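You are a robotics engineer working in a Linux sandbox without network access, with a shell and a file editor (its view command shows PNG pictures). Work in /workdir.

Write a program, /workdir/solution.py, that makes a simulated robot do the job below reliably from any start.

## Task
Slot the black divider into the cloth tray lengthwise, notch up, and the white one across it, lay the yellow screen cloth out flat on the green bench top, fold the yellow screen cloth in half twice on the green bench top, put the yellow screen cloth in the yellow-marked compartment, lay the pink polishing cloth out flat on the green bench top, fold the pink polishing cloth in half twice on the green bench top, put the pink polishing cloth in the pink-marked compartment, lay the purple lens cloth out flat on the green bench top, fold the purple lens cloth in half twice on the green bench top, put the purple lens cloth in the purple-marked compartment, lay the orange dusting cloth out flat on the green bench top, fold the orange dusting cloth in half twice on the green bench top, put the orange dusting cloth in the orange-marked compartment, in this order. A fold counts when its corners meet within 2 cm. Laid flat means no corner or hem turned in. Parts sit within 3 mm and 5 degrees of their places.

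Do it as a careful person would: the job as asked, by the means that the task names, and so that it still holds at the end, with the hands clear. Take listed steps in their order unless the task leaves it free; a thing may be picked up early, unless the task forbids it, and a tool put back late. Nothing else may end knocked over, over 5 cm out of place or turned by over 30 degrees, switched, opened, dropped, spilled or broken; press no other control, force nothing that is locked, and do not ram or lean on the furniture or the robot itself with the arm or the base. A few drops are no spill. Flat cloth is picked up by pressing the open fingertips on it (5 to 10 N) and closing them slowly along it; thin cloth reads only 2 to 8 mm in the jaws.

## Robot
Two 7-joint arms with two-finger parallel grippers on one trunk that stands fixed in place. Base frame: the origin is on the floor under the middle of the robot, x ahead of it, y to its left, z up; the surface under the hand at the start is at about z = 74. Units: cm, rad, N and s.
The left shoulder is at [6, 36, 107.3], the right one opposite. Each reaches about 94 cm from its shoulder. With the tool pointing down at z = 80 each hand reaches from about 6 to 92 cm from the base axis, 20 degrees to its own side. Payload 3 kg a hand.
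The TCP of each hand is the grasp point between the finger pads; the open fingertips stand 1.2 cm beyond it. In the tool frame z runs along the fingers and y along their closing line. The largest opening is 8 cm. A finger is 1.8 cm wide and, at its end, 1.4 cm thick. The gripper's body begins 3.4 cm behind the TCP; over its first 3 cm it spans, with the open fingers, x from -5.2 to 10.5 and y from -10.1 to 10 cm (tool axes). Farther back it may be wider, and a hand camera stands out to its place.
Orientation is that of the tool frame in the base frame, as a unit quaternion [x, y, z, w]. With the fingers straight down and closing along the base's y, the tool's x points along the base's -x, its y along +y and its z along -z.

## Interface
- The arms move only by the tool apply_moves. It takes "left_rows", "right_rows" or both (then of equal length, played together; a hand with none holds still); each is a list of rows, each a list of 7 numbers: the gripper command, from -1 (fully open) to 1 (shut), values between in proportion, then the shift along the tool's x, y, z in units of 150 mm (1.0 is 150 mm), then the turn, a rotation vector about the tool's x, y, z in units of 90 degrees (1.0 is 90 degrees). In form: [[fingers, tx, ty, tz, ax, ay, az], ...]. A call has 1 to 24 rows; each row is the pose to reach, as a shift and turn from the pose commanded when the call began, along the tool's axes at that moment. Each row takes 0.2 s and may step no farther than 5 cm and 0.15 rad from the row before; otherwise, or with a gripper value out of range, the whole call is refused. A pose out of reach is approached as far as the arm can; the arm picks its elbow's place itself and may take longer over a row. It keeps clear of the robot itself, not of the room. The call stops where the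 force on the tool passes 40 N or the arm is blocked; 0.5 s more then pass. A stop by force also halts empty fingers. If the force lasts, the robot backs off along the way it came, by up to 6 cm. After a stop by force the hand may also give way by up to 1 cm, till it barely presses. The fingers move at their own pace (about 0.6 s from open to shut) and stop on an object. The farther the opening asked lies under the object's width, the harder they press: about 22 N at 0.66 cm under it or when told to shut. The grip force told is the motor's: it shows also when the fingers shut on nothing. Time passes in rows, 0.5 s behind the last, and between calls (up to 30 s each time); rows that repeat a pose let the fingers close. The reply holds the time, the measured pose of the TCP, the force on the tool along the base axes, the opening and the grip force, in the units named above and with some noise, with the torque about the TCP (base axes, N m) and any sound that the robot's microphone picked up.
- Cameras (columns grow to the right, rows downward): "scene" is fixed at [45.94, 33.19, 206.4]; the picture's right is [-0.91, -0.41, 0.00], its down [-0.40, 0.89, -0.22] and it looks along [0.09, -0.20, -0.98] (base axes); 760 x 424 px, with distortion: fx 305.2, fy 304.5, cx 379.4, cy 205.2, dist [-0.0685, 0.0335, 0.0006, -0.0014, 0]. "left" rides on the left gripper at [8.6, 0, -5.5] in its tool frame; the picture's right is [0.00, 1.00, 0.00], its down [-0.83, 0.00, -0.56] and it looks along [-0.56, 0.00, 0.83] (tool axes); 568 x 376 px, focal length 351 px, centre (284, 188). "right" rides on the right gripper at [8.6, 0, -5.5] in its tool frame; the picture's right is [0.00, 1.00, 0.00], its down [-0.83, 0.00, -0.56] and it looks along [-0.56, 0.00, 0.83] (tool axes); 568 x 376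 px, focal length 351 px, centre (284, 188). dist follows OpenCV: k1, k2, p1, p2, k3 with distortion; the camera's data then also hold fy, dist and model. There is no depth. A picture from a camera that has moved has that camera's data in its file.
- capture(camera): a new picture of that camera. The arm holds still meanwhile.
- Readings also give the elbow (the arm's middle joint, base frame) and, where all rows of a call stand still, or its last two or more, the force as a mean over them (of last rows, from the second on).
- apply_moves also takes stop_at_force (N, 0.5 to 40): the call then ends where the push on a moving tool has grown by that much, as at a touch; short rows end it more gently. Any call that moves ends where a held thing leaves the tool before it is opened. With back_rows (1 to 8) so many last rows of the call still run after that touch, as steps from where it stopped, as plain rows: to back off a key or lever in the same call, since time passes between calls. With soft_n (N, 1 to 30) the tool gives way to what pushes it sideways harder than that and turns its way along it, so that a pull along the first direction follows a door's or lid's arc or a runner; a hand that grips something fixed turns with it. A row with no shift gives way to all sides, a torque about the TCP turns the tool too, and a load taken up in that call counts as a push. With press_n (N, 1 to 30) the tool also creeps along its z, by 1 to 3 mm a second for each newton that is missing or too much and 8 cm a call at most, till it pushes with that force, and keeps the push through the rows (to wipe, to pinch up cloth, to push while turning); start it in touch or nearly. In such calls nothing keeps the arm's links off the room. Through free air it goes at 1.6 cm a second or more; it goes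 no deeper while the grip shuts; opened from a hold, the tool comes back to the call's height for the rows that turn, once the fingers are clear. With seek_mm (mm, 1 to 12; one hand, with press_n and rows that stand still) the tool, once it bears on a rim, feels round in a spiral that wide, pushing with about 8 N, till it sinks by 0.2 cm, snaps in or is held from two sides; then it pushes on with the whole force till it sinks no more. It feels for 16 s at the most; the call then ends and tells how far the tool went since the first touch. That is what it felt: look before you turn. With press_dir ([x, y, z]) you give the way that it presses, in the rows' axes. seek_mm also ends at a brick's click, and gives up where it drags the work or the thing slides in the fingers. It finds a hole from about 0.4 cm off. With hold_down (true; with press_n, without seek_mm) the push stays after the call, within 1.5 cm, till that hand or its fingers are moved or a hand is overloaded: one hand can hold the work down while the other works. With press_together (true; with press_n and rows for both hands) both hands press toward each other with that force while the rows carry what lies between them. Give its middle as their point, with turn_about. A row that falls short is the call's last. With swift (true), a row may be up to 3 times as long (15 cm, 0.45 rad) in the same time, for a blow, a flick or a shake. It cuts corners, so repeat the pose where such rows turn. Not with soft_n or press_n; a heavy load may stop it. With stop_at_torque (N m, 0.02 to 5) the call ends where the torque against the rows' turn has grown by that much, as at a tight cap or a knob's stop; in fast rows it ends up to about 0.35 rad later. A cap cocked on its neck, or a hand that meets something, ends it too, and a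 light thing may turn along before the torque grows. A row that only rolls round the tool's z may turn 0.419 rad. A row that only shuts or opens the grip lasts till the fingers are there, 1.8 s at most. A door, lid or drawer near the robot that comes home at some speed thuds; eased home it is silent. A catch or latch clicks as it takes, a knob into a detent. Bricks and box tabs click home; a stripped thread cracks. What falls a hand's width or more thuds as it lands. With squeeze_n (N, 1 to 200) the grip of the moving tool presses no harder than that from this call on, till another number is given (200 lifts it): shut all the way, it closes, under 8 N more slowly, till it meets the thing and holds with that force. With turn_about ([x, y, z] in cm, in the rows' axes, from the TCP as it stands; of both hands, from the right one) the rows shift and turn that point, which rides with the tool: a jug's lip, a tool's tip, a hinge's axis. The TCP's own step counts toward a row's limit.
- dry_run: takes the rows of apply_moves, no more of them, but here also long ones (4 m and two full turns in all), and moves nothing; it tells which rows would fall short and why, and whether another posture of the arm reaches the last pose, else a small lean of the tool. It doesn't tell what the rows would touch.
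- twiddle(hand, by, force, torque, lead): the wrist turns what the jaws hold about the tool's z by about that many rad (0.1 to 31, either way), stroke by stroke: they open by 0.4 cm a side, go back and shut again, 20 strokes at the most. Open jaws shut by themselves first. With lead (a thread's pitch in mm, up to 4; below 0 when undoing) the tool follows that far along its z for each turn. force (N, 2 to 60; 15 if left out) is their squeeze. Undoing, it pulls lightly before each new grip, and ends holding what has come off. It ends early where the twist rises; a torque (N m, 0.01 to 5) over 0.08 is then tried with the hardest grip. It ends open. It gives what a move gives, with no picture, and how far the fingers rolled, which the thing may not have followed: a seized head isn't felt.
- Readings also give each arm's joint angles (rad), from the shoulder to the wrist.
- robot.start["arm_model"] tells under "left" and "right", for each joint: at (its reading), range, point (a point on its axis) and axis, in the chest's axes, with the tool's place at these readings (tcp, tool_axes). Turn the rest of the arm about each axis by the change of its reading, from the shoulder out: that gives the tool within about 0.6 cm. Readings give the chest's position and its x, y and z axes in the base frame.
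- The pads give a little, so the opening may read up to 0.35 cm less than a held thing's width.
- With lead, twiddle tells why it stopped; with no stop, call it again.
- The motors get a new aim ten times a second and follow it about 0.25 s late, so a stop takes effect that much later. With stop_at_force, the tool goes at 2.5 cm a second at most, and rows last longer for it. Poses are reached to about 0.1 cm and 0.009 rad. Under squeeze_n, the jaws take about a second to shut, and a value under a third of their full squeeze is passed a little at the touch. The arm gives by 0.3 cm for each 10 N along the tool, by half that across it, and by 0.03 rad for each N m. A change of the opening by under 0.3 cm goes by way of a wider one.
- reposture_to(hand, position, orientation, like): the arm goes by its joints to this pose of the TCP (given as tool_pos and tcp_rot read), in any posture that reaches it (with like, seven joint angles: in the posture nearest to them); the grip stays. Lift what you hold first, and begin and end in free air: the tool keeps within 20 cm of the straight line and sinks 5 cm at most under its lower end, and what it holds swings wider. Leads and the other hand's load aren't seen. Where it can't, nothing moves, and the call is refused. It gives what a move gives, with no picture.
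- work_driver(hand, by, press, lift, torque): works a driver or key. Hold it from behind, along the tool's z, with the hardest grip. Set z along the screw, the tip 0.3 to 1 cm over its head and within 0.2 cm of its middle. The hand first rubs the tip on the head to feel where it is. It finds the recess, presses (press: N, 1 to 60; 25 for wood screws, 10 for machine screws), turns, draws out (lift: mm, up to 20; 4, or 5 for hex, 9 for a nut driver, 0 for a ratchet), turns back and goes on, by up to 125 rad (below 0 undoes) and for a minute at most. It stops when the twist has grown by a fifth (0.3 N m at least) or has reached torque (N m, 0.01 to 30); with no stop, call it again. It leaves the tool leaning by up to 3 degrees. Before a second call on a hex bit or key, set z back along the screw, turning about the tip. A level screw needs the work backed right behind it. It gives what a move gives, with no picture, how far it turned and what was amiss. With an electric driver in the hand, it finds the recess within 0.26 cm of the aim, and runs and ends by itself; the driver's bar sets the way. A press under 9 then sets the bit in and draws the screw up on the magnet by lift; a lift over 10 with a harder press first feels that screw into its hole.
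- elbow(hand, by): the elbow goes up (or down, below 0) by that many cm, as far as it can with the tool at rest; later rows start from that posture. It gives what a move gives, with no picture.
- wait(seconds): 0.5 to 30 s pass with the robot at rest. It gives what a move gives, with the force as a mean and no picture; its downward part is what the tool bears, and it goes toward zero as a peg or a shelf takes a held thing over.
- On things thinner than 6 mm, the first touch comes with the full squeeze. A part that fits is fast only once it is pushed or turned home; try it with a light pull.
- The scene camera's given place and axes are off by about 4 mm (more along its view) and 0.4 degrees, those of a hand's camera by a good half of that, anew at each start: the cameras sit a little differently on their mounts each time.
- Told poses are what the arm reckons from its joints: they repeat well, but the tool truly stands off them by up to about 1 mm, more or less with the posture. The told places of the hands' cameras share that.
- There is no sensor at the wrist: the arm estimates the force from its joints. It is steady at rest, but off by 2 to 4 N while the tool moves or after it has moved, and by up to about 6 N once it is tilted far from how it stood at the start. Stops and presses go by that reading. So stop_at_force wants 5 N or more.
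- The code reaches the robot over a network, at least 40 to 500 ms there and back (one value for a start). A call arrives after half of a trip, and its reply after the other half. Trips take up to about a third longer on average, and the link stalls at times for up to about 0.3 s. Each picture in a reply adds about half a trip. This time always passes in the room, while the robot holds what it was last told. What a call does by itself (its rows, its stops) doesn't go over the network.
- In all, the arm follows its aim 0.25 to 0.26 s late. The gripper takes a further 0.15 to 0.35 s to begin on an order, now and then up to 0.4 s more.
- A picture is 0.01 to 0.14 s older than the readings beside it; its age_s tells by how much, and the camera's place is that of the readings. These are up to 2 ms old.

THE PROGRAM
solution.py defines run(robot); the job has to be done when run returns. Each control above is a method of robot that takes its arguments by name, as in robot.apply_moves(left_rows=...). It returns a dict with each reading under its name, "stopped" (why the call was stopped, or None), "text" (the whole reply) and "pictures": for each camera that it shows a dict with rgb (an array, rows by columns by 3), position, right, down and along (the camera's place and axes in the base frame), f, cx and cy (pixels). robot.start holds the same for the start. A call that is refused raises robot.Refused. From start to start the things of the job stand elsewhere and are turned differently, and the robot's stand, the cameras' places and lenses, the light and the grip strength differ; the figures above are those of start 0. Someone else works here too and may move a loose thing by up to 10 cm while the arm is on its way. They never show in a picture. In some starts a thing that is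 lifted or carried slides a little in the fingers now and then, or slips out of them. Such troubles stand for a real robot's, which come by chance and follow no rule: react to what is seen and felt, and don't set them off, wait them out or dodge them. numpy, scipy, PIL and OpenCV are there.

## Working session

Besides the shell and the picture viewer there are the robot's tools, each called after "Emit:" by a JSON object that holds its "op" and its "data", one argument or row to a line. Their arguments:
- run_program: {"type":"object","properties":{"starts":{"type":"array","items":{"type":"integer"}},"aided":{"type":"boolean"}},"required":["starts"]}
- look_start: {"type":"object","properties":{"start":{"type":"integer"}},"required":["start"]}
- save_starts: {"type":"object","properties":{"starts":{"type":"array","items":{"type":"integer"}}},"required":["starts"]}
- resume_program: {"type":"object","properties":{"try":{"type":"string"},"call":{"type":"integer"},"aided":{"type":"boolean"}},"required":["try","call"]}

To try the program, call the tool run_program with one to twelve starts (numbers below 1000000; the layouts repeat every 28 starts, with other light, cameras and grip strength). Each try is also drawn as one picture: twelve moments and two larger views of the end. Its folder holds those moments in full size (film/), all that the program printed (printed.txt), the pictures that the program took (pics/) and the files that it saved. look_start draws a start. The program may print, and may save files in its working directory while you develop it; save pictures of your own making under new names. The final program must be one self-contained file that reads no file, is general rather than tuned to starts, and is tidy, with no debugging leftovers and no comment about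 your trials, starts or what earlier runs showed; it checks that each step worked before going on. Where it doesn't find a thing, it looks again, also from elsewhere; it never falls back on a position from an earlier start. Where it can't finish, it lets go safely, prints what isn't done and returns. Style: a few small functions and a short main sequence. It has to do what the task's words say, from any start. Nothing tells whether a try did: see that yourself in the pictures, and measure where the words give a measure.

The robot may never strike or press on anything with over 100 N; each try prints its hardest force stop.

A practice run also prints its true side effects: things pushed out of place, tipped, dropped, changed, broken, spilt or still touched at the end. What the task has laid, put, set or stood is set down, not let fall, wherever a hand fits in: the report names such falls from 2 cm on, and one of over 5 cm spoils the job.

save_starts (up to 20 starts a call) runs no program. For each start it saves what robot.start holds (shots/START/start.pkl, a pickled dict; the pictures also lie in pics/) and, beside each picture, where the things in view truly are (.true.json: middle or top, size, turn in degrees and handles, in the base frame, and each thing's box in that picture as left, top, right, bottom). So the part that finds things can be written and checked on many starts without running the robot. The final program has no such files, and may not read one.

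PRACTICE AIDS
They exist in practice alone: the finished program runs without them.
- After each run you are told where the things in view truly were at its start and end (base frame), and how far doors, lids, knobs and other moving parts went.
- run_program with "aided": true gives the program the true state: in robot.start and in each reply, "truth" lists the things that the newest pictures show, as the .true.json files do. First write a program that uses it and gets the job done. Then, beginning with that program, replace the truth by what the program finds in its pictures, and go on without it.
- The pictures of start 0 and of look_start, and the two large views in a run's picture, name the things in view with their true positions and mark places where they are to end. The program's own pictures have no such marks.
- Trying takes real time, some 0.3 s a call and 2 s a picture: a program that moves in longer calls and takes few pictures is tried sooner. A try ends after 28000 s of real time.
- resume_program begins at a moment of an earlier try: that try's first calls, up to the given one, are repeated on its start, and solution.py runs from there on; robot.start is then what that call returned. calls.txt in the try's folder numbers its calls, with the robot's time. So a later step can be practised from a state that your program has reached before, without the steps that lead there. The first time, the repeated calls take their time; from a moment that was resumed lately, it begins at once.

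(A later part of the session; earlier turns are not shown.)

```bash
cd /workdir; cat src/4_cloth.py
```

```text
# ----------------------------------------------------------- handling cloth

CLOTH_SIDE = 25.0
FOLDED_SIDE = 12.8
SOFT_GRIP = 0.03
FINGER_THICKNESS = 1.4
LEFTWARD = np.array([0.0, 1.0])


def facing(hand):
    """The yaw at which a hand faces the other one."""
    return -90 * SIDE[hand]


def pair(left, right, lean=3, gap=None):
    """Waypoints at which two hands, facing each other, touch the bench."""
    yaw = wrap(heading(right - left) + 135) - 135
    return {"left": pose(left, TOUCH_Z, yaw, lean, 0, gap), "right": pose(right, TOUCH_Z, yaw + 180, lean, 0, gap)}


def abreast(middle, span, angle=0):
    """A pair of waypoints on a line through a place, with the left hand at its far end."""
    return pair(middle + span / 2 * towards(angle), middle - span / 2 * towards(angle))


def carry(rig, spots, onward, steps, **options):
    """Move hands in steps from their spots, each step as (run, rise) or (run, rise, opening)."""
    rig.move({hand: [pose(spot[:2] + run * onward, spot[2] + rise, *spot[3:6], *gap) for run, rise, *gap in steps]
              for hand, spot in spots.items()}, **options)


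def pinch(rig, spots, height=0.6, inward=np.zeros(2), thickness=0.0):
    """Feel down from a height till the open fingertips bear on cloth, then close them slowly along it.

    At an edge, the inner finger stays where it is on the cloth while the outer one scrapes along the bench.
    """
    def closing(spot, gap):
        roll = min(thickness / (gap + FINGER_THICKNESS), 0.14)
        slide = inward * ((spot[6] - gap) / 2 - 1.2 * roll)
        return spot + [*slide, height - roll * gap / 2, 0, 0, np.degrees(roll) * towards(spot[3] + 90) @ inward, gap - spot[6]]

    above = {hand: closing(spot, spot[6]) for hand, spot in spots.items()}
    rig.move({hand: [spot + [*(-back * towards(spot[3])), rise, 0, 0, 0, 0] for back, rise in ((4, 12), (0, 4), (0, 1), (0, 0))]
              for hand, spot in above.items()})
    for hand in spots:
        rig.move({hand: [pose(z=TOUCH_Z - 0.4)]}, pace=0.08, stop_at_force=5)
    sunk = {hand: spot[2] - rig.place(hand)[2] for hand, spot in above.items()}
    touched = [float(rig.place(h)[2]) for h in spots]  #dbg
    for press in (0.14, 0.08, 0.03, -0.05):
        opening = max(rig.width(hand) for hand in spots)
        gaps = np.linspace(opening, SOFT_GRIP, int(opening / 0.36) + 2)
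        ways = {hand: [np.append(closing(spot, late)[:6] - [0, 0, sunk[hand] + press, 0, 0, 0], gap)
                       for late, gap in zip([opening, *gaps], [*gaps, SOFT_GRIP])] for hand, spot in spots.items()}
        with suppress(Mishap):
            rig.move(ways, hold=1)
            break
    log("   pinch", rig.state["t"], press, touched, [(rig.state[h + "_force"][2], rig.width(h)) for h in spots])  #dbg


def check_grip(rig, *hands):
    grips(rig, hands)  #dbg
    if not all(rig.holds(hand) for hand in hands):
        raise Mishap("the cloth is not in the fingers")


def stroke_off(rig, spots, onward, height, reach_on=8.7):
    """Open the fingers and stroke the edge that they held flat."""
    opening = [(0, height, 1), (0, height, 2), (0.5, height, 3), (1, height, 4), (1.5, height, 5), (2, height), (2.5, height)]
    carry(rig, spots, onward, opening + [(reach_on, height), (reach_on, height), (reach_on, 6)], pace=1.2)


def depth_in(outline, xy):
    """How far a point lies inside an outline; negative outside."""
    return cv2.pointPolygonTest(outline, (float(xy[0]), float(xy[1])), True)


def find_cloth(rig, site, colour):
    """Outline of a cloth wherever it lies, and those of the other cloths around it."""
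    for hand, near in (("left", (11, 66)), ("left", (19, 60)), ("left", (0, 40)), ("right", (0, 5)), ("right", (25, 15))):
        if hand == "left":
            rig.move({hand: [view_pose(np.append(site.tray + near, BENCH_Z), 54, -10, -25)], "right": [resting("right")]})
            rig.raise_elbows()
        picture = rig.look(hand) if hand == "left" else look_at(rig, hand, site.tray + near)
        outlines = {tint: see_cloth(picture, tint) for tint in COLOURS}
        outlines = {tint: outline for tint, outline in outlines.items()
                    if outline is not None and middle_of(outline)[1] > site.right_edge}
        if colour in outlines:
            return outlines.pop(colour), list(outlines.values())
    raise Mishap(f"the {colour} cloth was not found")


def pick_up(rig, site, colour):
    """Lift a cloth, however it lies, by a spot clear of other things; returns the hand that holds it."""
    outline, others = find_cloth(rig, site, colour)
    hazards = site.hazards()

    def drawback(hand, xy):
        crowding = sum(max(0, 6 + depth_in(other, xy)) for other in others) + 3 * max(0, 7 - norm(hazards - xy).min())
        strain = max(0, abs(reach(hand, xy) - 54) - 22) + 2 * (hand == "right")
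        return norm(xy - site.work) + 5 * (2 * max(0, 3.5 - depth_in(outline, xy)) + crowding + strain)

    grid = middle_of(outline) + np.mgrid[-14:14:0.7, -14:14:0.7].reshape(2, -1).T
    hand, spot = min(((hand, xy) for hand in SIDE for xy in grid), key=lambda choice: drawback(*choice))
    pinch(rig, {hand: pose(spot, TOUCH_Z, 0, 0, 0, 5.5)}, height=1.4)
    rig.move({hand: [pose(z=BENCH_Z + 10), pose(spot + 4 * unit(site.work - spot), BENCH_Z + 33)]}, pace=3.5)
    check_grip(rig, hand)
    return hand


def put_down(rig, hand, place):
    """Lower a hanging cloth into a heap on the bench."""
    rig.move({hand: [pose(place), pose(z=BENCH_Z + 5)]}, pace=4)
    rig.move({hand: [pose(gap=8), pose(), pose(), pose(z=BENCH_Z + 14), pose(place - [8, 0], BENCH_Z + 28)]})


# ------------------------------------------------- opening a cloth in the air

HANG_AXIS = np.array([50.0, 0.0])
HANG_Z = BENCH_Z + 51
VIEW_DISTANCE = 34
VIEW_TURNS = (-68, -23, 22, 67)


def approach_yaw(hand):
    return -102 * SIDE[hand]


def hanging_mask(picture, colour):
    """The hanging cloth, without things of its colour on the bench behind it."""
    mask = tint_mask(picture, colour, against_grey=True)
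    pixels = np.argwhere(mask)
    mask[tuple(pixels[unit(rays(picture, pixels[:, ::-1]))[:, 2] < -0.11].T)] = 0
    blobs = sorted(contours(mask), key=cv2.contourArea)
    if not blobs or cv2.contourArea(blobs[-1]) < 1500:
        raise Mishap("no cloth hangs from the hand")
    return cv2.drawContours(np.zeros_like(mask), blobs[-1:], 0, 1, -1)


def beside(picture, mask, points):
    """How far points show outside a mask: once with height counting much, once hardly."""
    pixels = project(picture, points).T[::-1]
    return np.array([map_coordinates(distance_transform_edt(mask == 0, sampling=(weight, 1)), pixels, order=0, cval=999)
                     for weight in (4, 0.15)]) * VIEW_DISTANCE / picture["f"]


def hanging_shape(rig, holder, colour):
    """Turn the cloth before the other hand's camera and carve its lower part out of space.

    Returns points measured from the grip, and the margin that the cloth's sway added to them.
    """
    viewer, grip = OTHER[holder], np.append(HANG_AXIS, HANG_Z)

    def misses(points, turn, level):
        view = view_pose(grip + [0, 0, level + 8], VIEW_DISTANCE, approach_yaw(viewer), 70)
        rig.move({holder: [pose(HANG_AXIS, HANG_Z, facing(holder) + turn, 0, 0)], viewer: [view]}, smooth=True, hold=1)
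        picture = rig.look(viewer)
        keep_view(rig, holder, picture, turn)  #dbg
        return beside(picture, hanging_mask(picture, colour), grip + turned(points, turn))

    plane = turned(np.mgrid[0:1, -15:15:0.3, -37:-3:0.3].reshape(3, -1).T, approach_yaw(viewer) - VIEW_TURNS[0])
    low = np.min(plane[:, 2] + 3 * misses(plane, VIEW_TURNS[0], -31)[0])
    space = np.mgrid[-13:13:0.3, -13:13:0.3, low - 7:low + 11:0.3].reshape(3, -1).T
    strict, loose = np.sort([misses(space, turn, low) for turn in VIEW_TURNS], axis=0).swapaxes(0, 1)
    miss = np.maximum(strict[-2], loose[-1])  # a tip seen edge-on may be missing from one view
    margin = miss[np.argmin(space[:, 2] + 3 * miss)] + 0.3
    if margin > 3:
        raise Mishap("the hanging cloth cannot be made out")
    return space[miss < margin], margin


def corner_hold(shape):
    """The lowest corner of a hanging shape and the side from which it is easiest to reach."""
    tip = shape[shape[:, 2].argmin()]
    tip = shape[(norm(shape - tip) < 1.8) & (shape[:, 2] < tip[2] + 1.3)].mean(axis=0)
    spot = np.append(tip[:2], shape[:, 2].min() + 1.4)
    around = (shape - spot)[shape[:, 2] < spot[2] + 6, :2]
    return spot, {side: np.max(around @ towards(side)) for side in range(0, 360, 10)}


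def hem_holds(shape, margin):
    """The two places where the hems rise from the lowest corner, each with the side it faces."""
    level = shape[:, 2].min() + 5
    cut = shape[np.abs(shape[:, 2] - level) < 0.2, :2]
    across = np.linalg.svd(cut - cut.mean(axis=0), full_matrices=False)[2][0]
    holds = []
    for out in (across, -across):
        extent = cut @ out
        end = cut[extent > extent.max() - 2].mean(axis=0)
        holds.append((np.append(end + (extent.max() - margin - 1.2 - end @ out) * out, level), heading(out)))
    return holds


def turn_for(holder, side):
    """How far the holder must turn to show a side of the cloth to the other hand."""
    return wrap(approach_yaw(OTHER[holder]) + 180 - side)


def take_hanging(rig, holder, spot, side):
    """Close the free hand, held level, on a spot of the hanging cloth."""
    taker, turn = OTHER[holder], turn_for(holder, side)
    xy, z = HANG_AXIS + turned(spot[:2], turn), HANG_Z + spot[2]
    yaw = approach_yaw(taker)
    back = pose(xy - 10 * towards(yaw), z - 1, yaw, 85, 0, 6)
    rig.move({holder: [pose(yaw=facing(holder) + turn)], taker: [back]}, smooth=True, hold=6)
    aim_error(rig, taker, np.append(xy, z), turn)  #dbg
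    rig.move({taker: [pose(xy - 4 * towards(yaw)), pose(xy, z), pose(), pose(gap=3), pose(gap=0)]}, pace=2, hold=3)
    grips(rig, [taker])  #dbg
    if not rig.holds(taker):
        rig.move({taker: [pose(gap=8), back]})
    return rig.holds(taker)


def level_hands(rig, holder, span, z, pitch):
    """Swing the two grips side by side."""
    taker = OTHER[holder]
    start = {hand: rig.measured(hand) for hand in SIDE}
    middle, apart = (rig.place(holder) + rig.place(taker)) / 2, rig.place(holder) - rig.place(taker)
    ways = {holder: [], taker: []}
    for share in (0.25, 0.5, 0.75, 1):
        half = unit(unit(apart) * (1 - share) + [0, SIDE[holder] * share, 0]) * (norm(apart) * (1 - share) + span * share) / 2
        for hand, sign in ((holder, 1), (taker, -1)):
            place = middle * (1 - share) + np.append(HANG_AXIS, z) * share + sign * half
            yaw = np.interp(share, [0, 0.6], [start[hand][3], facing(hand)])
            ways[hand].append(pose(place, place[2], yaw, start[hand][4] * (1 - share) + pitch * share, 0))
    rig.move(ways, pace=4.2)


def hand_over(rig, holder):
    taker = OTHER[holder]
    level_hands(rig, holder, min(norm(rig.place(holder) - rig.place(taker)) - 0.5, 13), HANG_Z - 9, 45)
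    check_grip(rig, taker)
    away = HANG_AXIS + [0, 24 * SIDE[holder]]
    rig.move({holder: [pose(gap=8), pose(), pose(), pose(away), pose(z=HANG_Z - 20, yaw=approach_yaw(holder), pitch=60)],
              taker: [pose(), pose(), pose(), pose(z=HANG_Z - 4), pose(HANG_AXIS, HANG_Z, facing(taker) - 30, 0)]})


def lay_down(rig, spots, onward, drop):
    """Draw a cloth that hangs between the hands onto the bench, ending with the hands at their spots."""
    carry(rig, spots, onward, [(-drop - 4, drop + 7)], smooth=True, hold=3)
    check_grip(rig, *SIDE)
    corners(rig, "hanging")  #dbg
    carry(rig, spots, onward, [(-drop - 3.5, drop + 1), (3 - drop, drop - 4), (-3.5, 2.8), (0, 0.7)], pace=2.5)
    stroke_off(rig, spots, onward, 0.7)


def open_in_air(rig, site, colour):
    """Regrip till the cloth hangs by a corner, take a far hem too and lay it down with one fold left in it."""
    if pick_up(rig, site, colour) == "right":
        put_down(rig, "right", site.work + 6 * LEFTWARD)
        return
    rig.move({"left": [pose(), pose(HANG_AXIS, HANG_Z, facing("left") - 40)],
              "right": [pose((55, -42), 104, 100, 0), pose((55, -30), 104, approach_yaw("right"), 55)]})
    holder = "left"
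    for _ in range(7):
        shape, margin = hanging_shape(rig, holder, colour)
        log("  hang", holder, "t", rig.state["t"], "low", shape[:, 2].min().round(1), "margin", margin)  #dbg
        if shape[:, 2].min() > -1.15 * CLOTH_SIDE:
            spot, bulk = corner_hold(shape)
            side = min(bulk, key=lambda side: max(bulk[side], 2.5) + (turn_for(holder, side) / 75) ** 2)
            if take_hanging(rig, holder, spot, side):
                hand_over(rig, holder)
                holder = OTHER[holder]
        elif take_hanging(rig, holder, *min(hem_holds(shape, margin), key=lambda hold: abs(turn_for(holder, hold[1])))):
            span = norm(rig.place("left") - rig.place("right")) + 0.5
            level_hands(rig, holder, span, HANG_Z - 17, 15)
            angle = 18 - 20 * SIDE[holder]
            spots = abreast(site.work + [1, -1], span, angle)
            swing_round(rig, spots, towards(angle - 90), 0.8 * CLOTH_SIDE)
            lay_down(rig, spots, towards(angle - 90), 0.8 * CLOTH_SIDE)
            return
    raise Mishap("the cloth would not open")


def swing_round(rig, spots, onward, drop):
    """Turn the line between the hands, keeping its length, and bring them to where laying down starts."""
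    start = {hand: rig.measured(hand) for hand in SIDE}
    span = norm(start["left"][:2] - start["right"][:2])
    ways = {hand: [] for hand in SIDE}
    for share in np.linspace(0, 1, 7)[1:]:
        now = {hand: start[hand] + share * (spot + [*(-(drop + 4) * onward), drop + 7, 0, 0, 0, 0] - start[hand])
               for hand, spot in spots.items()}
        middle = (now["left"][:2] + now["right"][:2]) / 2
        for hand, spot in now.items():
            ways[hand].append(pose(middle + span / 2 * unit(spot[:2] - middle), *spot[2:6]))
    rig.move(ways, smooth=True)


# --------------------------------------------------- flattening and folding

def survey(rig, site, colour, place):
    """Outline of the cloth in the work area, seen from above a place."""
    rig.move({"left": [pose(z=BENCH_Z + 14, gap=8), view_pose(np.append(place, BENCH_Z), 45, -90, -28)],
              "right": [pose(rig.place("right")[:2] - 8 * LEFTWARD, BENCH_Z + 14, gap=8),
                        pose(site.work - [5, 34], BENCH_Z + 22, 45, 0, 0)]})
    rig.raise_elbows()
    picture = rig.look("left")
    outline = see_cloth(picture, colour)
    keep_survey(rig, picture, outline, site.work)  #dbg
    if outline is None:
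        raise Mishap(f"the {colour} cloth is not in the work area")
    return outline


def misshape(outline, along_y, along_x):
    """How far, at worst, an outline is from a full rectangle of a size."""
    box = see_rectangle(outline)
    sides = norm(box - np.roll(box, -1, axis=0))
    blunt = max(-depth_in(outline, corner) for corner in box)
    ragged = max(abs(depth_in(np.float32(box), xy)) for xy in outline)
    log("  shape", sides, "blunt %.2f ragged %.2f" % (blunt, ragged))  #dbg
    return max(blunt, ragged, *np.abs(sides - [along_y, along_x] * 2))


def free_hem(outline):
    """The straightest, squarest hem that the hands can take, as (far corner, near corner, inward), or None."""
    found = []
    tips = see_corners(outline)
    for first, ahead, back in tips:
        for second, on, behind in tips:
            along = unit(second - first)
            bends = [heading(ahead), heading(-behind), heading(back) - 90, heading(on) - 90] - heading(along)
            awkward = max(0, abs(wrap(heading(along) - 15, 180)) - 35) + 6 * (along[0] > 0)
            flaw = abs(norm(second - first) - CLOTH_SIDE + 0.5) + np.abs(wrap(bends)).sum() / 12 + awkward / 6
            found.append((flaw, first, second, turned(along, 90)))
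    flaw, first, second, inward = min(found, key=lambda hem: hem[0], default=(np.inf,) * 4)
    log("  hem flaw", np.round(flaw, 1), first, second)  #dbg
    if flaw > 9:
        return None
    return (first, second, inward) if (first - second) @ towards(62) > 0 else (second, first, inward)


def lay_by_hem(rig, site, far, near, inward):
    """Lift a cloth by both corners of a hem and draw it out flat."""
    along = unit(near - far)
    spots = pair(far + 1.6 * along + 3 * inward, near - 1.6 * along + 3 * inward, gap=4)
    pinch(rig, spots)
    carry(rig, spots, inward, [(1, 3)], pace=1.5)
    check_grip(rig, *SIDE)
    carry(rig, spots, inward, [(11, CLOTH_SIDE + 3)], pace=3.5)
    onward = -np.sign(inward[1]) * LEFTWARD
    ends = abreast(site.work + 8 * onward, norm(far - near) - 3.2)
    swing_round(rig, ends, onward, CLOTH_SIDE - 4)
    lay_down(rig, ends, onward, CLOTH_SIDE - 4)


def lay_flat(rig, site, colour):
    """Spread a cloth out in the work area; returns its outline."""
    open_in_air(rig, site, colour)
    for relays_left in (3, 2, 1, 0):
        outline = survey(rig, site, colour, site.work)
        if cv2.contourArea(outline) > 0.93 * CLOTH_SIDE ** 2 and misshape(outline, CLOTH_SIDE, CLOTH_SIDE) < 1.1:
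            return outline
        hem = free_hem(outline)
        if hem is None or not relays_left:
            raise Mishap("the cloth does not lie flat")
        lay_by_hem(rig, site, *hem)


def fold_first(rig, site, colour, outline):
    """Lift the flat cloth by the middles of two hems and draw it down doubled; returns its new outline."""
    near_left, near_right, far_right, far_left = see_rectangle(outline)
    far, near = (far_left + far_right) / 2, (near_left + near_right) / 2
    spots = pair(far + 1.75 * unit(near - far), near + 1.75 * unit(far - near), gap=4.5)
    pinch(rig, spots)
    carry(rig, spots, LEFTWARD, [(0, 3)], pace=1.5)
    check_grip(rig, *SIDE)
    carry(rig, spots, LEFTWARD, [(0, 13)], pace=2)
    ends = abreast(site.work + [1.5, -7], norm(far - near) - 3.5)
    carry(rig, ends, -LEFTWARD, [(-15, 13)], pace=2, hold=2)
    carry(rig, ends, -LEFTWARD, [(-15, 12), (-14, 10), (-10, 8), (-6, 5), (-2, 2.4), (0, 1)], pace=2)
    carry(rig, ends, -LEFTWARD, [(0, 1, 2), (0, 1, 4), (0, 1), (0, 1), (1.5, 2.5), (3, 5)])
    NOW["tag"] = "f1"  #dbg
    outline = survey(rig, site, colour, site.work - 4 * LEFTWARD)
    if misshape(outline, FOLDED_SIDE, CLOTH_SIDE) > 1.1:
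        raise Mishap("the first fold is uneven")
    return outline


def covered(picture, colour, places):
    """Whether cloth shows at most of some places on the bench."""
    pixels = project(picture, np.column_stack([places, np.full(len(places), BENCH_Z + 0.2)]))
    return map_coordinates(tint_mask(picture, colour), pixels.T[::-1], order=0).mean() > 0.5


def take_end(rig, colour, outline, bite):
    """Pinch both corners of the doubled cloth's far end; returns the grips if no layer stayed behind."""
    near_left, near_right, far_right, far_left = see_rectangle(outline)
    inward, across = unit(near_left + near_right - far_left - far_right), unit(far_right - far_left)
    hems, crease = far_left + 2 * across + bite * inward, far_right - 2.2 * across + bite * inward
    gap = bite + 0.8
    pinch(rig, pair(hems - gap / 2 * inward, crease - gap / 2 * inward, 15, gap), 1.0, inward, thickness=0.33)
    grips_at = pair(hems, crease, 15)
    carry(rig, grips_at, inward, [(1.5, 3)], pace=1.5)
    stayed = covered(rig.look("left"), colour, [far_left + a * across + b * inward for a in (1.5, 2, 2.5) for b in (1.5, 2)])
    shot(rig, "left", "end"); shot(rig, "right", "end"); log("   stayed", stayed); grips(rig, SIDE); corners(rig, "end")  #dbg
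    if not stayed and all(rig.holds(hand) for hand in SIDE):
        return grips_at
    carry(rig, grips_at, inward, [(-0.5, 0.9)], pace=1.5)
    stroke_off(rig, grips_at, -inward, 0.9, reach_on=3)
    return None


def fold_second(rig, site, colour, outline):
    """Fold the far end of the doubled cloth onto the near one; returns its new outline."""
    for bite in (3.5, 3.9, 3.7):
        spots = take_end(rig, colour, outline, bite)
        if spots:
            break
        outline = survey(rig, site, colour, middle_of(outline))
    else:
        raise Mishap("the lower layer was not caught")
    near_left, near_right, far_right, far_left = see_rectangle(outline)
    over = (near_left + near_right - far_left - far_right) / 2
    run = norm(over) - 2 * bite - TUNE("short", 2.5)
    carry(rig, spots, unit(over), [(0.3 * run, 6), (0.55 * run, 6.5), (0.8 * run, 4.6), (run - 0.4, 2.2), (run, 1.1)], pace=2)
    check_grip(rig, *SIDE)
    stroke_off(rig, dict(rig.aim), unit(over), 1.1)
    NOW["tag"] = "f2"  #dbg
    outline = survey(rig, site, colour, middle_of(outline) + over / 4 - 4 * LEFTWARD)
    corners(rig, "f2")  #dbg
    if misshape(outline, FOLDED_SIDE, FOLDED_SIDE) > 1.1:
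        raise Mishap("the second fold is uneven")
    return outline


def stow(rig, site, colour, outline):
    """Take the folded cloth by its thick crease and draw it over a wall down into its compartment."""
    site.marks = find_marks(rig, "right", site.marks)
    near_left, near_right, far_right, far_left = see_rectangle(outline)
    inward = unit(near_left + near_right - far_left - far_right)
    bite, gap = TUNE("bite", 2.7), 4.0
    spot = pose((far_left + far_right) / 2 + (bite - gap / 2) * inward, TOUCH_Z, heading(-inward) + 90, 0, 0, gap)
    pinch(rig, {"right": spot}, 1.3, inward, thickness=0.6)
    carry(rig, {"right": spot}, inward, [(3, 3), (6, 12), (6, 17)], pace=2.5)
    check_grip(rig, "right")
    shot(rig, "right", "up"); corners(rig, "up")  #dbg
    angle = wrap(tray_pose(site.marks)[1], 90)
    onward = towards(angle - 90)
    end = {"right": pose(site.marks[colour] + (FOLDED_SIDE / 2 - bite) * onward, TOUCH_Z + 0.4, angle, 0, 0)}
    carry(rig, end, onward, [(-14, 16)], smooth=True, hold=2)
    check_grip(rig, "right")
    carry(rig, end, onward, [(-14, 12.5), (-9, 11), (-5, 8), (-2, 5), (0, 2.2), (0, 1.2)], pace=1.5)
    shot(rig, "right", "in"); corners(rig, "in")  #dbg
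    carry(rig, end, onward, [(0, 1.2, 1), (0, 1.2, 2), (0, 1.2), (0.3, 1.5), (1, 3), (2, 4.5), (2, 12)], pace=2)
    place = site.marks[colour]
    rig.move({"right": [view_pose(np.append(place, TRAY_FLOOR_Z), 38, 60, -30)]})
    picture = rig.look("right")
    outline = see_cloth(picture, colour, TRAY_FLOOR_Z + 0.8)
    NOW["tag"] = "in"; keep_survey(rig, picture, outline, place); corners(rig, "stowed")  #dbg
    if outline is None or norm(middle_of(outline) - place) > 2.5 or misshape(outline, FOLDED_SIDE, FOLDED_SIDE) > 1.5:
        raise Mishap("the cloth does not lie folded in its compartment")


def set_down(rig, site):
    """Lower whatever cloth the hands hold onto the work area, open them and lift them clear."""
    keeper = max(SIDE, key=lambda hand: rig.holds(hand) * rig.place(hand)[2])
    if rig.holds(keeper) and rig.place(keeper)[2] > BENCH_Z + 5:
        free = OTHER[keeper]
        away = rig.place(free)[:2] - 10 * towards(rig.aim[free][3])
        rig.move({free: [pose(gap=8), pose(), pose(), pose(away, max(rig.place(free)[2], BENCH_Z + 22)), resting(free)]})
        rig.move({keeper: [pose(z=max(rig.place(keeper)[2] - 15, BENCH_Z + 18), pitch=0, roll=0)]})
        put_down(rig, keeper, site.work + 6 * LEFTWARD)
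    rig.move({hand: [pose(gap=4), pose(), pose(), pose(z=max(rig.place(hand)[2], BENCH_Z + 16)),
                     pose(rig.place(hand)[:2] + 10 * SIDE[hand] * LEFTWARD), resting(hand)] for hand in SIDE})
```

```bash
cd /workdir; cat src/2_vision.py src/3_tray.py src/5_main.py src/9_dbg.py; cat dev/build.sh dev/m1.py dev/last.sh dev/sum.sh
```

```text
# ------------------------------------------------------------------ vision

# Lowest hue, highest hue and lowest saturation.
TINTS = {"yellow": (42, 68, 0.45), "pink": (305, 358, 0.22), "purple": (238, 290, 0.25),
         "orange": (5, 28.5, 0.42), "green": (130, 190, 0.3), "brown": (28.5, 48, 0.27)}


def remounted(picture, error):
    """The picture with its camera shifted and turned by an error given in the camera's axes."""
    axes = np.array([picture["right"], picture["down"], picture["along"]], float)
    right, down, along = Rotation.from_rotvec(error[3:], degrees=True).as_matrix() @ axes
    return dict(picture, position=picture["position"] + error[:3] @ axes, right=right, down=down, along=along)


def project(picture, points):
    """Pixels at which 3D points show."""
    seen = (points - picture["position"]) @ np.array([picture["right"], picture["down"], picture["along"]]).T
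    return picture["f"] * seen[:, :2] / np.maximum(seen[:, 2:], 1e-3) + [picture["cx"] - 0.5, picture["cy"] - 0.5]


def rays(picture, pixels):
    slope = (np.reshape(pixels, (-1, 2)) - [picture["cx"] - 0.5, picture["cy"] - 0.5]) / picture["f"]
    return slope @ np.array([picture["right"], picture["down"]]) + picture["along"]


def on_level(picture, pixels, z):
    """Where pixels lie on the level plane at height z."""
    ray, eye = rays(picture, pixels), picture["position"]
    return np.float32(eye[:2] + ray[:, :2] * (z - eye[2]) / np.minimum(ray[:, 2:], -1e-3))


def hsv(picture):
    return cv2.split(cv2.cvtColor(cv2.GaussianBlur(np.float32(picture["rgb"]) / 255, (0, 0), 0.8), cv2.COLOR_RGB2HSV))


def tint_mask(picture, colour, against_grey=False):
    low, high, pale = TINTS[colour]
    if against_grey:
        cast = np.median(picture["rgb"], axis=(0, 1))
        picture = dict(picture, rgb=picture["rgb"] / cast * cast.mean())
        low, high, pale = low - 6, high + 8, 0.2
    hue, saturation, value = hsv(picture)
    return np.uint8((hue > low) & (hue < high) & (saturation > pale) & (saturation * value > 0.03))


def square(size):
    return np.ones((size, size), np.uint8)


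def contours(mask, mode=cv2.RETR_EXTERNAL):
    return [c for c in cv2.findContours(mask, mode, cv2.CHAIN_APPROX_NONE)[0] if len(c) > 40]


def middle_of(outline):
    moments = cv2.moments(np.float32(outline))
    return np.array([moments["m10"], moments["m01"]]) / moments["m00"]


def see_marks(picture):
    """Middles of the tray's coloured frames that show whole, by colour."""
    marks = {}
    for colour in COLOURS:
        for contour in contours(tint_mask(picture, colour), cv2.RETR_LIST):
            outline = on_level(picture, contour, TRAY_FLOOR_Z)
            area, box = cv2.contourArea(outline), np.prod(cv2.minAreaRect(outline)[1])
            if cv2.contourArea(contour, oriented=True) > 0 and 85 < area < 135 and area > 0.93 * box:
                marks[colour] = middle_of(outline)
    return marks


def see_bars(picture, shade, top_z):
    """Black or white bars standing over the bench, each as (middle, direction, length) of its top edge."""
    _, saturation, value = hsv(picture)
    green = tint_mask(picture, "green")
    if not green.any():
        return []
    ground = green | tint_mask(picture, "brown")
    bright = value > 0.7 * np.median(value[green > 0])
    bars = []
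    for contour in contours(cv2.morphologyEx(np.uint8((saturation < 0.27) & (bright == (shade == "white"))),
                                             cv2.MORPH_OPEN, square(3))):
        blob = cv2.drawContours(np.zeros_like(green), [contour], 0, 1, -1)
        around = cv2.dilate(blob, square(11)) > cv2.dilate(blob, square(7))
        outline = on_level(picture, contour, top_z)
        _, size, angle = cv2.minAreaRect(outline)
        if max(size) < 12 or min(size) > 7 or ground[around].mean() < 0.55:
            continue
        angle += 90 * (size[0] < size[1])
        along, across = turned(outline - picture["position"][:2], -angle).T
        far = np.percentile(across, 90 if across.mean() > 0 else 10)
        middle = [(along.min() + along.max()) / 2, far - 0.15 * np.sign(far)]
        bars.append((picture["position"][:2] + turned(middle, angle), angle, np.ptp(along)))
    return bars


def see_cloth(picture, colour, z=BENCH_Z + 0.15):
    """Outline of a cloth that lies at height z, or None."""
    core = cv2.morphologyEx(tint_mask(picture, colour), cv2.MORPH_OPEN, square(3))
    solid = cv2.erode(core, square(21))
    outlines = [on_level(picture, contour, z) for contour in contours(core)
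                if (cv2.drawContours(np.zeros_like(core), [contour], 0, 1, -1) & solid).any()]
    outlines = [outline for outline in outlines if 25 < cv2.contourArea(outline) < 900]
    return max(outlines, key=cv2.contourArea, default=None)


def see_notch(picture, middle, angle, z):
    """Where a bar's face is cut through at height z, or None."""
    along = np.arange(-4, 4, 0.04)
    points = np.array([[*(middle + step * towards(angle)), z + rise] for rise in (-0.3, 0, 0.3) for step in along])
    pixels = np.float32(project(picture, points)).reshape(3, -1, 2)
    face = cv2.remap(np.float32(picture["rgb"]), pixels, None, cv2.INTER_LINEAR).mean(axis=0)
    contrast = norm(face - np.median(face, axis=0))
    cut = along[contrast > contrast.max() / 2]
    log("   notch", contrast.max(), np.ptp(cut), cut.mean())  #dbg
    if contrast.max() > 20 and 0.25 < np.ptp(cut) < 1.3:
        return middle + cut.mean() * towards(angle)
    return None


def see_corners(outline):
    """Sharp outward corners of an outline, each as (tip, one edge's direction, the other's)."""
    ring = outline if cv2.contourArea(outline, oriented=True) > 0 else outline[::-1]
    ring = np.vstack([ring, ring[:1]])
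    run = np.append(0, np.cumsum(norm(np.diff(ring, axis=0))))
    ring = np.column_stack([np.interp(np.arange(0, run[-1], 0.1), run, column) for column in ring.T])
    ahead = unit(np.roll(ring, -35, axis=0) - np.roll(ring, -6, axis=0))
    behind = unit(np.roll(ring, 35, axis=0) - np.roll(ring, 6, axis=0))
    chord = unit(np.roll(ring, -20, axis=0) - np.roll(ring, 20, axis=0))
    bulge = np.sum((ring - np.roll(ring, 20, axis=0)) * turned(chord, -90), axis=1)
    peaks = (bulge > 0.8) & (bulge == np.max([np.roll(bulge, shift) for shift in range(-15, 16)], axis=0))
    return list(zip(ring[peaks], ahead[peaks], behind[peaks]))


def see_rectangle(outline):
    """Corners of the four-sided fit to an outline: near left, near right, far right, far left."""
    middle, _, angle = cv2.minAreaRect(outline)
    angle = wrap(angle, 90)
    lines = []
    for quarter in range(4):
        out, along = turned(outline - middle, -angle - 90 - 90 * quarter).T
        side = (out > 0.5 * out.max()) & (np.abs(along) < 0.8 * along.max())
        slope, offset = np.polyfit(along[side], out[side], 1)
        lines.append([*turned([1, -slope], angle + 90 + 90 * quarter), -offset])
    meets = np.cross(lines, np.roll(lines, -1, axis=0))
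    return middle + meets[:, :2] / meets[:, 2:]


# ------------------------------------------------------- tray and dividers

# Length, direction in the tray and height of the notch's middle over the lower edge.
DIVIDERS = {"black": (34.2, 0, 2.7), "white": (32.2, 90, 0.7)}
DIVIDER_HEIGHT = 3.4
STAND_Z = BENCH_Z + 0.8
GRIP_HEIGHT = 2.2
GRIP_OFFSET = 4.0


def resting(hand):
    return pose((44, 38) if hand == "left" else (44, -60), 106, -60 * SIDE[hand], 0, 0, 8)


def bearing(hand, xy):
    return heading(xy - SHOULDER[hand])


def reach(hand, xy):
    return norm(xy - SHOULDER[hand])


def look_at(rig, hand, xy, turn=0, distance=50):
    """Picture of a place on the bench, from as nearly above as the arm reaches."""
    xy = np.array(xy, float)
    pitch = np.interp(reach(hand, xy), [45, 85], [-25, 8])
    view = view_pose(np.append(xy, BENCH_Z), distance, bearing(hand, xy) + turn, pitch)
    rig.move({hand: [view], OTHER[hand]: [resting(OTHER[hand])]})
    rig.raise_elbows()
    return rig.look(hand)


def tray_pose(marks):
    """Middle of the tray and the direction of its long side."""
    corners = np.array(list(marks.values()))
    spokes = sorted(corners - corners.mean(axis=0), key=heading)
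    sides = spokes[0] + spokes[1], spokes[1] + spokes[2]
    long_side, short_side = sorted(sides, key=norm, reverse=True)
    angle = heading(long_side)
    return corners.mean(axis=0), angle + wrap(heading(short_side) - angle, 90) / 2


class Site:
    """Where things on the bench were last seen."""

    def __init__(self, marks):
        self.marks = marks
        self.stands = {}
        self.right_edge = self.tray[1] - 24

    @property
    def tray(self):
        return tray_pose(self.marks)[0]

    @property
    def stand(self):
        return np.mean([middle for middle, _ in self.stands.values()] or [self.tray + [24, 25]], axis=0)

    @property
    def work(self):
        """Middle of the free patch of bench beside the tray."""
        return np.array([45, max(self.tray[1] + 38, 2)])

    def hazards(self):
        """Points along the walls and bars that a finger must not come down on."""
        run = np.linspace(-17, 17, 35)[:, None]
        angle = tray_pose(self.marks)[1]
        walls = [(self.tray + offset * towards(side + 90), side) for side in (angle, angle + 90) for offset in (-17, 0, 17)]
        return np.vstack([middle + run * towards(side) for middle, side in walls + list(self.stands.values())])


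def find_marks(rig, hand, known=None):
    """All four marks of the tray. Once their pattern is known, seeing two of them is enough."""
    guess = tray_pose(known)[0] if known else (45, -30)
    places = [guess, (45, -42), (45, -18), (58, -30)]
    for attempt in range(8):
        seen = see_marks(look_at(rig, hand, places.pop(0), (0, 20, -20)[attempt % 3] - 20 * (hand == "left")))
        log("   marks", seen)  #dbg
        if len(seen) == len(COLOURS):
            return seen
        if known and seen and all(norm(seen[colour] - known[colour]) < 0.5 for colour in seen) and len(seen) == 1:
            return known
        if known and len(seen) > 1:
            before, now = (np.array([marks[colour] for colour in seen]) for marks in (known, seen))
            angle = heading(now[-1] - now[0]) - heading(before[-1] - before[0])
            return {colour: now.mean(axis=0) + turned(xy - before.mean(axis=0), angle) for colour, xy in known.items()}
        places.insert(0 if seen else len(places), np.mean(list(seen.values()), axis=0) if seen else guess)
    raise Mishap("the tray was not found")


def calibrate(rig, hand, tray):
    """Find how the hand's camera really sits, from the tray's marks seen from several sides."""
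    pictures = [look_at(rig, hand, tray, turn, distance) for turn, distance in ((50, 52), (0, 42), (-50, 52))]
    sights = [(picture, COLOURS.index(colour), project(picture, np.array([[*xy, TRAY_FLOOR_Z]])))
              for picture in pictures for colour, xy in see_marks(picture).items()]

    def misfit(unknown):
        marks = np.column_stack([tray + unknown[6:].reshape(4, 2), [TRAY_FLOOR_Z] * 4])
        misses = [project(remounted(picture, unknown[:6]), marks[[mark]]) - pixel for picture, mark, pixel in sights]
        return np.append(misses, 1.5 * unknown[:6])

    rig.mount[hand] = rig.mount[hand] + least_squares(misfit, np.zeros(14)).x[:6]
    fit = least_squares(misfit, np.zeros(14)); log("calib", hand, len(sights), fit.x[:6], "rms", fit.fun[:-6].std().round(2), "tray", tray + fit.x[6:].reshape(4, 2).mean(0))  #dbg


def find_divider(rig, hand, shade, guess):
    """Middle and direction of a divider in its stand, with its notch the right way up."""
    length, _, notch_height = DIVIDERS[shade]
    for place in (guess, (68, -20), (68, 5), (55, -5)):
        picture = look_at(rig, hand, place, -bearing(hand, np.array(place)) / 2)
        for closer in range(4):
            bars = [bar for bar in see_bars(picture, shade, STAND_Z + DIVIDER_HEIGHT) if bar[2] < length + 2]
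            log("   bars", shade, bars)  #dbg
            if not bars:
                break
            middle, angle, seen = max(bars, key=lambda bar: bar[2])
            if closer and seen > length / 2 and norm(middle - place) < 3:
                notch = see_notch(picture, middle, angle, STAND_Z + notch_height)
                if notch is not None:
                    return notch, angle
            place = middle
            rig.move({hand: [view_pose(np.append(place, STAND_Z + 3), 33 + closer, wrap(angle + 90, 180), 2 * closer)]})
            picture = rig.look(hand)
    raise Mishap(f"the {shade} divider was not found")


def divider_grip(hand, middle, angle):
    """Where and at what yaw a hand holds a divider, clear of the notch."""
    facing = bearing(hand, middle) - 20 * SIDE[hand]
    yaw = facing + wrap(angle - facing, 180)
    return middle - GRIP_OFFSET * towards(yaw), yaw


def take_divider(rig, hand, middle, angle):
    xy, yaw = divider_grip(hand, middle, angle)
    rig.move({hand: [pose(xy - 3 * unit(xy - SHOULDER[hand]), BENCH_Z + 14, yaw, 0, 0, 3), pose(xy, STAND_Z + 5.5)]})
    if not rig.move({hand: [pose(z=STAND_Z + GRIP_HEIGHT)]}, stop_at_force=8):
        rig.move({hand: [pose(gap=1), pose(gap=0)]}, hold=1)
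    rig.move({hand: [pose(z=STAND_Z + GRIP_HEIGHT + 2), pose(z=TRAY_RIM_Z + 7)]}, pace=2)
    log("  took", rig.width(hand))  #dbg
    if not rig.holds(hand):
        raise Mishap("the divider was missed")


def insert_divider(rig, hand, middle, angle):
    """Dip the far end into its slot, slide it up to the wall, then lower the near end."""
    xy, yaw = divider_grip(hand, middle, angle)
    ahead, rim = towards(yaw), TRAY_RIM_Z + GRIP_HEIGHT
    rig.move({hand: [pose(xy, rim + 7, yaw, 0), pose(xy - 0.35 * ahead, rim + 2.5, pitch=-3.5)]}, pace=3.5)
    thing(rig, hand, "over")  #dbg
    if not rig.move({hand: [pose(z=rim - 0.2)]}, stop_at_force=8):
        thing(rig, hand, "dipped")  #dbg
        rig.move({hand: [pose(xy + 0.2 * ahead), pose(), pose(z=rim - 0.7, pitch=-1), pose(z=rim - 1.1, pitch=0), pose(xy)]})
        thing(rig, hand, "level")  #dbg
        rig.move({hand: [pose(z=TRAY_FLOOR_Z + GRIP_HEIGHT - 0.1)]}, pace=0.3, stop_at_force=8)
    thing(rig, hand, "down")  #dbg
    return rig.place(hand)[2] < TRAY_FLOOR_Z + GRIP_HEIGHT + 0.8


def press_home(rig, hand):
    """Let go of a divider, press on its top edge and tell whether it stands on the tray's floor."""
    top = TRAY_FLOOR_Z + DIVIDER_HEIGHT + TOUCH_Z - BENCH_Z
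    rig.move({hand: [pose(gap=2), pose(), pose(z=top + 1.2), pose(), pose(gap=0)]}, pace=2)
    touched = rig.move({hand: [pose(z=top - 0.6)]}, pace=0.2, stop_at_force=7)
    height = rig.place(hand)[2] - top
    thing(rig, hand, f"pressed {touched} {height:.2f}")  #dbg
    rig.move({hand: [pose(z=top + 8), pose(gap=8)]})
    return touched and abs(height) < 0.2


def fit_divider(rig, site, shade):
    middle, angle = site.stands[shade] = find_divider(rig, "right", shade, site.stand)
    hand = min(SIDE, key=lambda hand: max(reach(hand, middle), reach(hand, site.tray)))
    if hand == "left":
        middle, angle = find_divider(rig, hand, shade, middle)
    divider_error(rig, hand, shade, middle, angle)  #dbg
    take_divider(rig, hand, middle, angle)
    thing(rig, hand, "lifted")  #dbg
    site.marks = find_marks(rig, hand, site.marks)
    tray, tray_angle = tray_pose(site.marks)
    log("  tray", tray, tray_angle)  #dbg
    if not (insert_divider(rig, hand, tray, tray_angle + DIVIDERS[shade][1]) and press_home(rig, hand)):
        raise Mishap(f"the {shade} divider did not go home")


# ------------------------------------------------------------------ the job

def clear_work_area(rig, site):
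    """The orange cloth comes last but lies in the way: heap it at the back of the bench."""
    for shade in DIVIDERS:
        site.stands[shade] = find_divider(rig, "right", shade, site.stand)
    put_down(rig, pick_up(rig, site, "orange"), site.tray + [35, 65])


def do_cloth(rig, site, colour):
    NOW.update(col=colour, tag="lay")  #dbg
    outline = lay_flat(rig, site, colour)
    outline = fold_first(rig, site, colour, outline)
    outline = fold_second(rig, site, colour, outline)
    stow(rig, site, colour, outline)


def persist(step, rig, site, *what, tries=6):
    """Do a step, starting it afresh after each mishap."""
    for tries_left in reversed(range(TUNE("tries", tries))):
        try:
            return step(rig, site, *what)
        except Mishap as mishap:
            log("MISHAP", rig.state["t"], what, mishap)  #dbg
            set_down(rig, site)
            if not tries_left:
                raise


def run(robot):
    rig = Rig(robot)
    steps = [(fit_divider, shade, "divider") for shade in DIVIDERS] + [(do_cloth, colour, "cloth") for colour in COLOURS]
    steps = steps[:TUNE("steps", 6)]  #dbg
    try:
        site = Site(find_marks(rig, "right"))
        for hand in ("right", "left"):
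            calibrate(rig, hand, site.tray)
        log("MOUNT", {h: m.round(3).tolist() for h, m in rig.mount.items()})  #dbg
        persist(clear_work_area, rig, site)
        while steps:
            persist(steps[0][0], rig, site, steps[0][1])
            log("DONE", steps[0][1], rig.state["t"])  #dbg
            steps.pop(0)
        rig.move({hand: [resting(hand)] for hand in SIDE})
    except Mishap as mishap:
        print(f"Stopped because {mishap}. Not done:", ", ".join(f"the {name} {kind}" for _, name, kind in steps))
import pickle, traceback
np.set_printoptions(precision=2, suppress=True, linewidth=220, legacy='1.25')
NOW = dict(col='orange', shade='black', tag='', tune={}); REC = []; VIEWS = []
def log(*a):
    with open('log.txt', 'a') as f: print(*[round(float(x), 2) if isinstance(x, (float, np.floating)) else x for x in a], file=f)
def TUNE(k, v): return NOW['tune'].get(k, v)
def truth(rig, key, field='centre'):
    for t in rig.state.get('truth', []):
        if t['name'].startswith(key) and field in t: return t
def tc(rig): return truth(rig, NOW['col'], 'own_corners')
def trace(rig, tracks, options):
    s = rig.state
    miss = {h: float(norm(rig.place(h) - t[-1, :3])) for h, t in tracks.items()}
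    with open('trace.txt', 'a') as f:
        print(s['t'], *[f"{h[0]} {rig.measured(h)} F{np.array(s[h+'_force'])} q{np.array(s[h+'_joint angles'])}" for h in tracks], options, s['stopped'] or '', file=f)
    if not options and not s['stopped'] and (max(miss.values()) > 0.6): log('   !!', s['t'], miss, (s['stopped'] or '')[:100])
    for l in s['text'].split('\n'):
        if 'sound' in l.lower() or 'heard' in l.lower(): log('   SOUND', s['t'], l[:100])
def thing(rig, hand, tag):
    t = truth(rig, NOW['shade']); y = truth(rig, 'cloth tray')
    log('   ', tag, rig.state['t'], rig.place(hand), 'F', np.array(rig.state[hand + '_force']), t and (t['centre'], t.get('yaw'), t.get('tilt')), y and y['centre'][:2])
def divider_error(rig, hand, shade, middle, angle):
    NOW['shade'] = shade; t = truth(rig, shade)
    log('divider', shade, hand, middle, angle, t and turned(middle - t['centre'][:2], -t['yaw']))
def grips(rig, hands):
    t = tc(rig); out = []
    for h in hands:
        d = (np.array(t['own_corners']) - rig.place(h)) @ rig.axes(h) if t else np.zeros((1, 3))
        out += [rig.width(h), d[np.argmin(norm(d))].round(1)]
    log('   grips', *out)
def corners(rig, tag):
    t = tc(rig)
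    if t: log('   corners', tag, t['own_corners'])
def aim_error(rig, hand, p, turn):
    t = tc(rig)
    if t:
        c = np.array(t['own_corners']); log('   aim turn', round(turn), 'corner', ((c - p) @ rig.axes(hand))[np.argmin(norm(c - p))].round(1), 'drops', np.sort(HANG_Z - c[:, 2]))
def small(p): return dict(p, rgb=cv2.imencode('.png', p['rgb'])[1])
def keep_view(rig, holder, picture, turn):
    t = tc(rig)
    with open('views.pkl', 'ab') as f: pickle.dump(dict(pic=small(picture), turn=turn, holder=holder, col=NOW['col'], t=rig.state['t'], corners=t and t['own_corners']), f)
def spread_of(t):
    c = np.array(t['own_corners']); return np.sort(norm(c[:, None] - c)[np.triu_indices(4, 1)]).round(1)
def keep_survey(rig, picture, outline, work):
    t = tc(rig)
    with open('rec.pkl', 'ab') as f: pickle.dump(dict(pic=small(picture), truth=t, col=NOW['col'], tag=NOW['tag'], W=work, t=rig.state['t']), f)
    log(' survey', NOW['col'], NOW['tag'], 't', rig.state['t'], 'area', outline is not None and round(cv2.contourArea(outline)), t and (t['lies_open'], t['top_z']), t and spread_of(t))


N = [0]
def shot(rig, hand, name):
    p = rig.look(hand); N[0] += 1; im = p['rgb'][::-1, ::-1, ::-1][:260, 84:484]
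    cv2.imwrite(f'x_{N[0]:02d}{hand[0]}{name}.png', cv2.resize(np.clip(im * (110 / im.mean()), 0, 255).astype(np.uint8), None, fx=.5, fy=.5, interpolation=cv2.INTER_AREA))
_run = run
def run(robot):
    try: _run(robot)
    except Exception: log(traceback.format_exc())
#!/bin/bash
cd /workdir; cat src/[1-8]*.py src/9_dbg.py $1 > solution.py; python3 -m py_compile solution.py && wc -l solution.py
NOW['tune'].update(steps=3, tries=2)
#!/bin/bash
# show the log and pictures of the newest resume
cd /workdir; d=$(ls -d runs/* | tail -1); cat $d/log.txt
rm -f view/b.png; python3 dev/showrec.py 5 0.16 all $d; python3 dev/mont.py view/b.png ${1:-5} 1 $d/x_*.png 2>/dev/null
python3 - <<'P'
import os,cv2,numpy as np
a=[cv2.imread(f'/workdir/view/{n}.png') for n in "ab" if os.path.exists(f"/workdir/view/{n}.png")]; w=max(i.shape[1] for i in a)
cv2.imwrite('/workdir/view/a.png',np.vstack([cv2.copyMakeBorder(i,0,0,0,w-i.shape[1],0) for i in a]))
P
#!/bin/bash
# one-line-per-event summary of a batch: dev/sum.sh 030 [regex]
cd /workdir; for d in runs/$1_*; do echo "== ${d#runs/}"; grep -E "${2:-MISHAP|DONE|survey|Error|Refused|!!|SOUND|elbow}" $d/log.txt | cut -c1-${3:-130}; done
```

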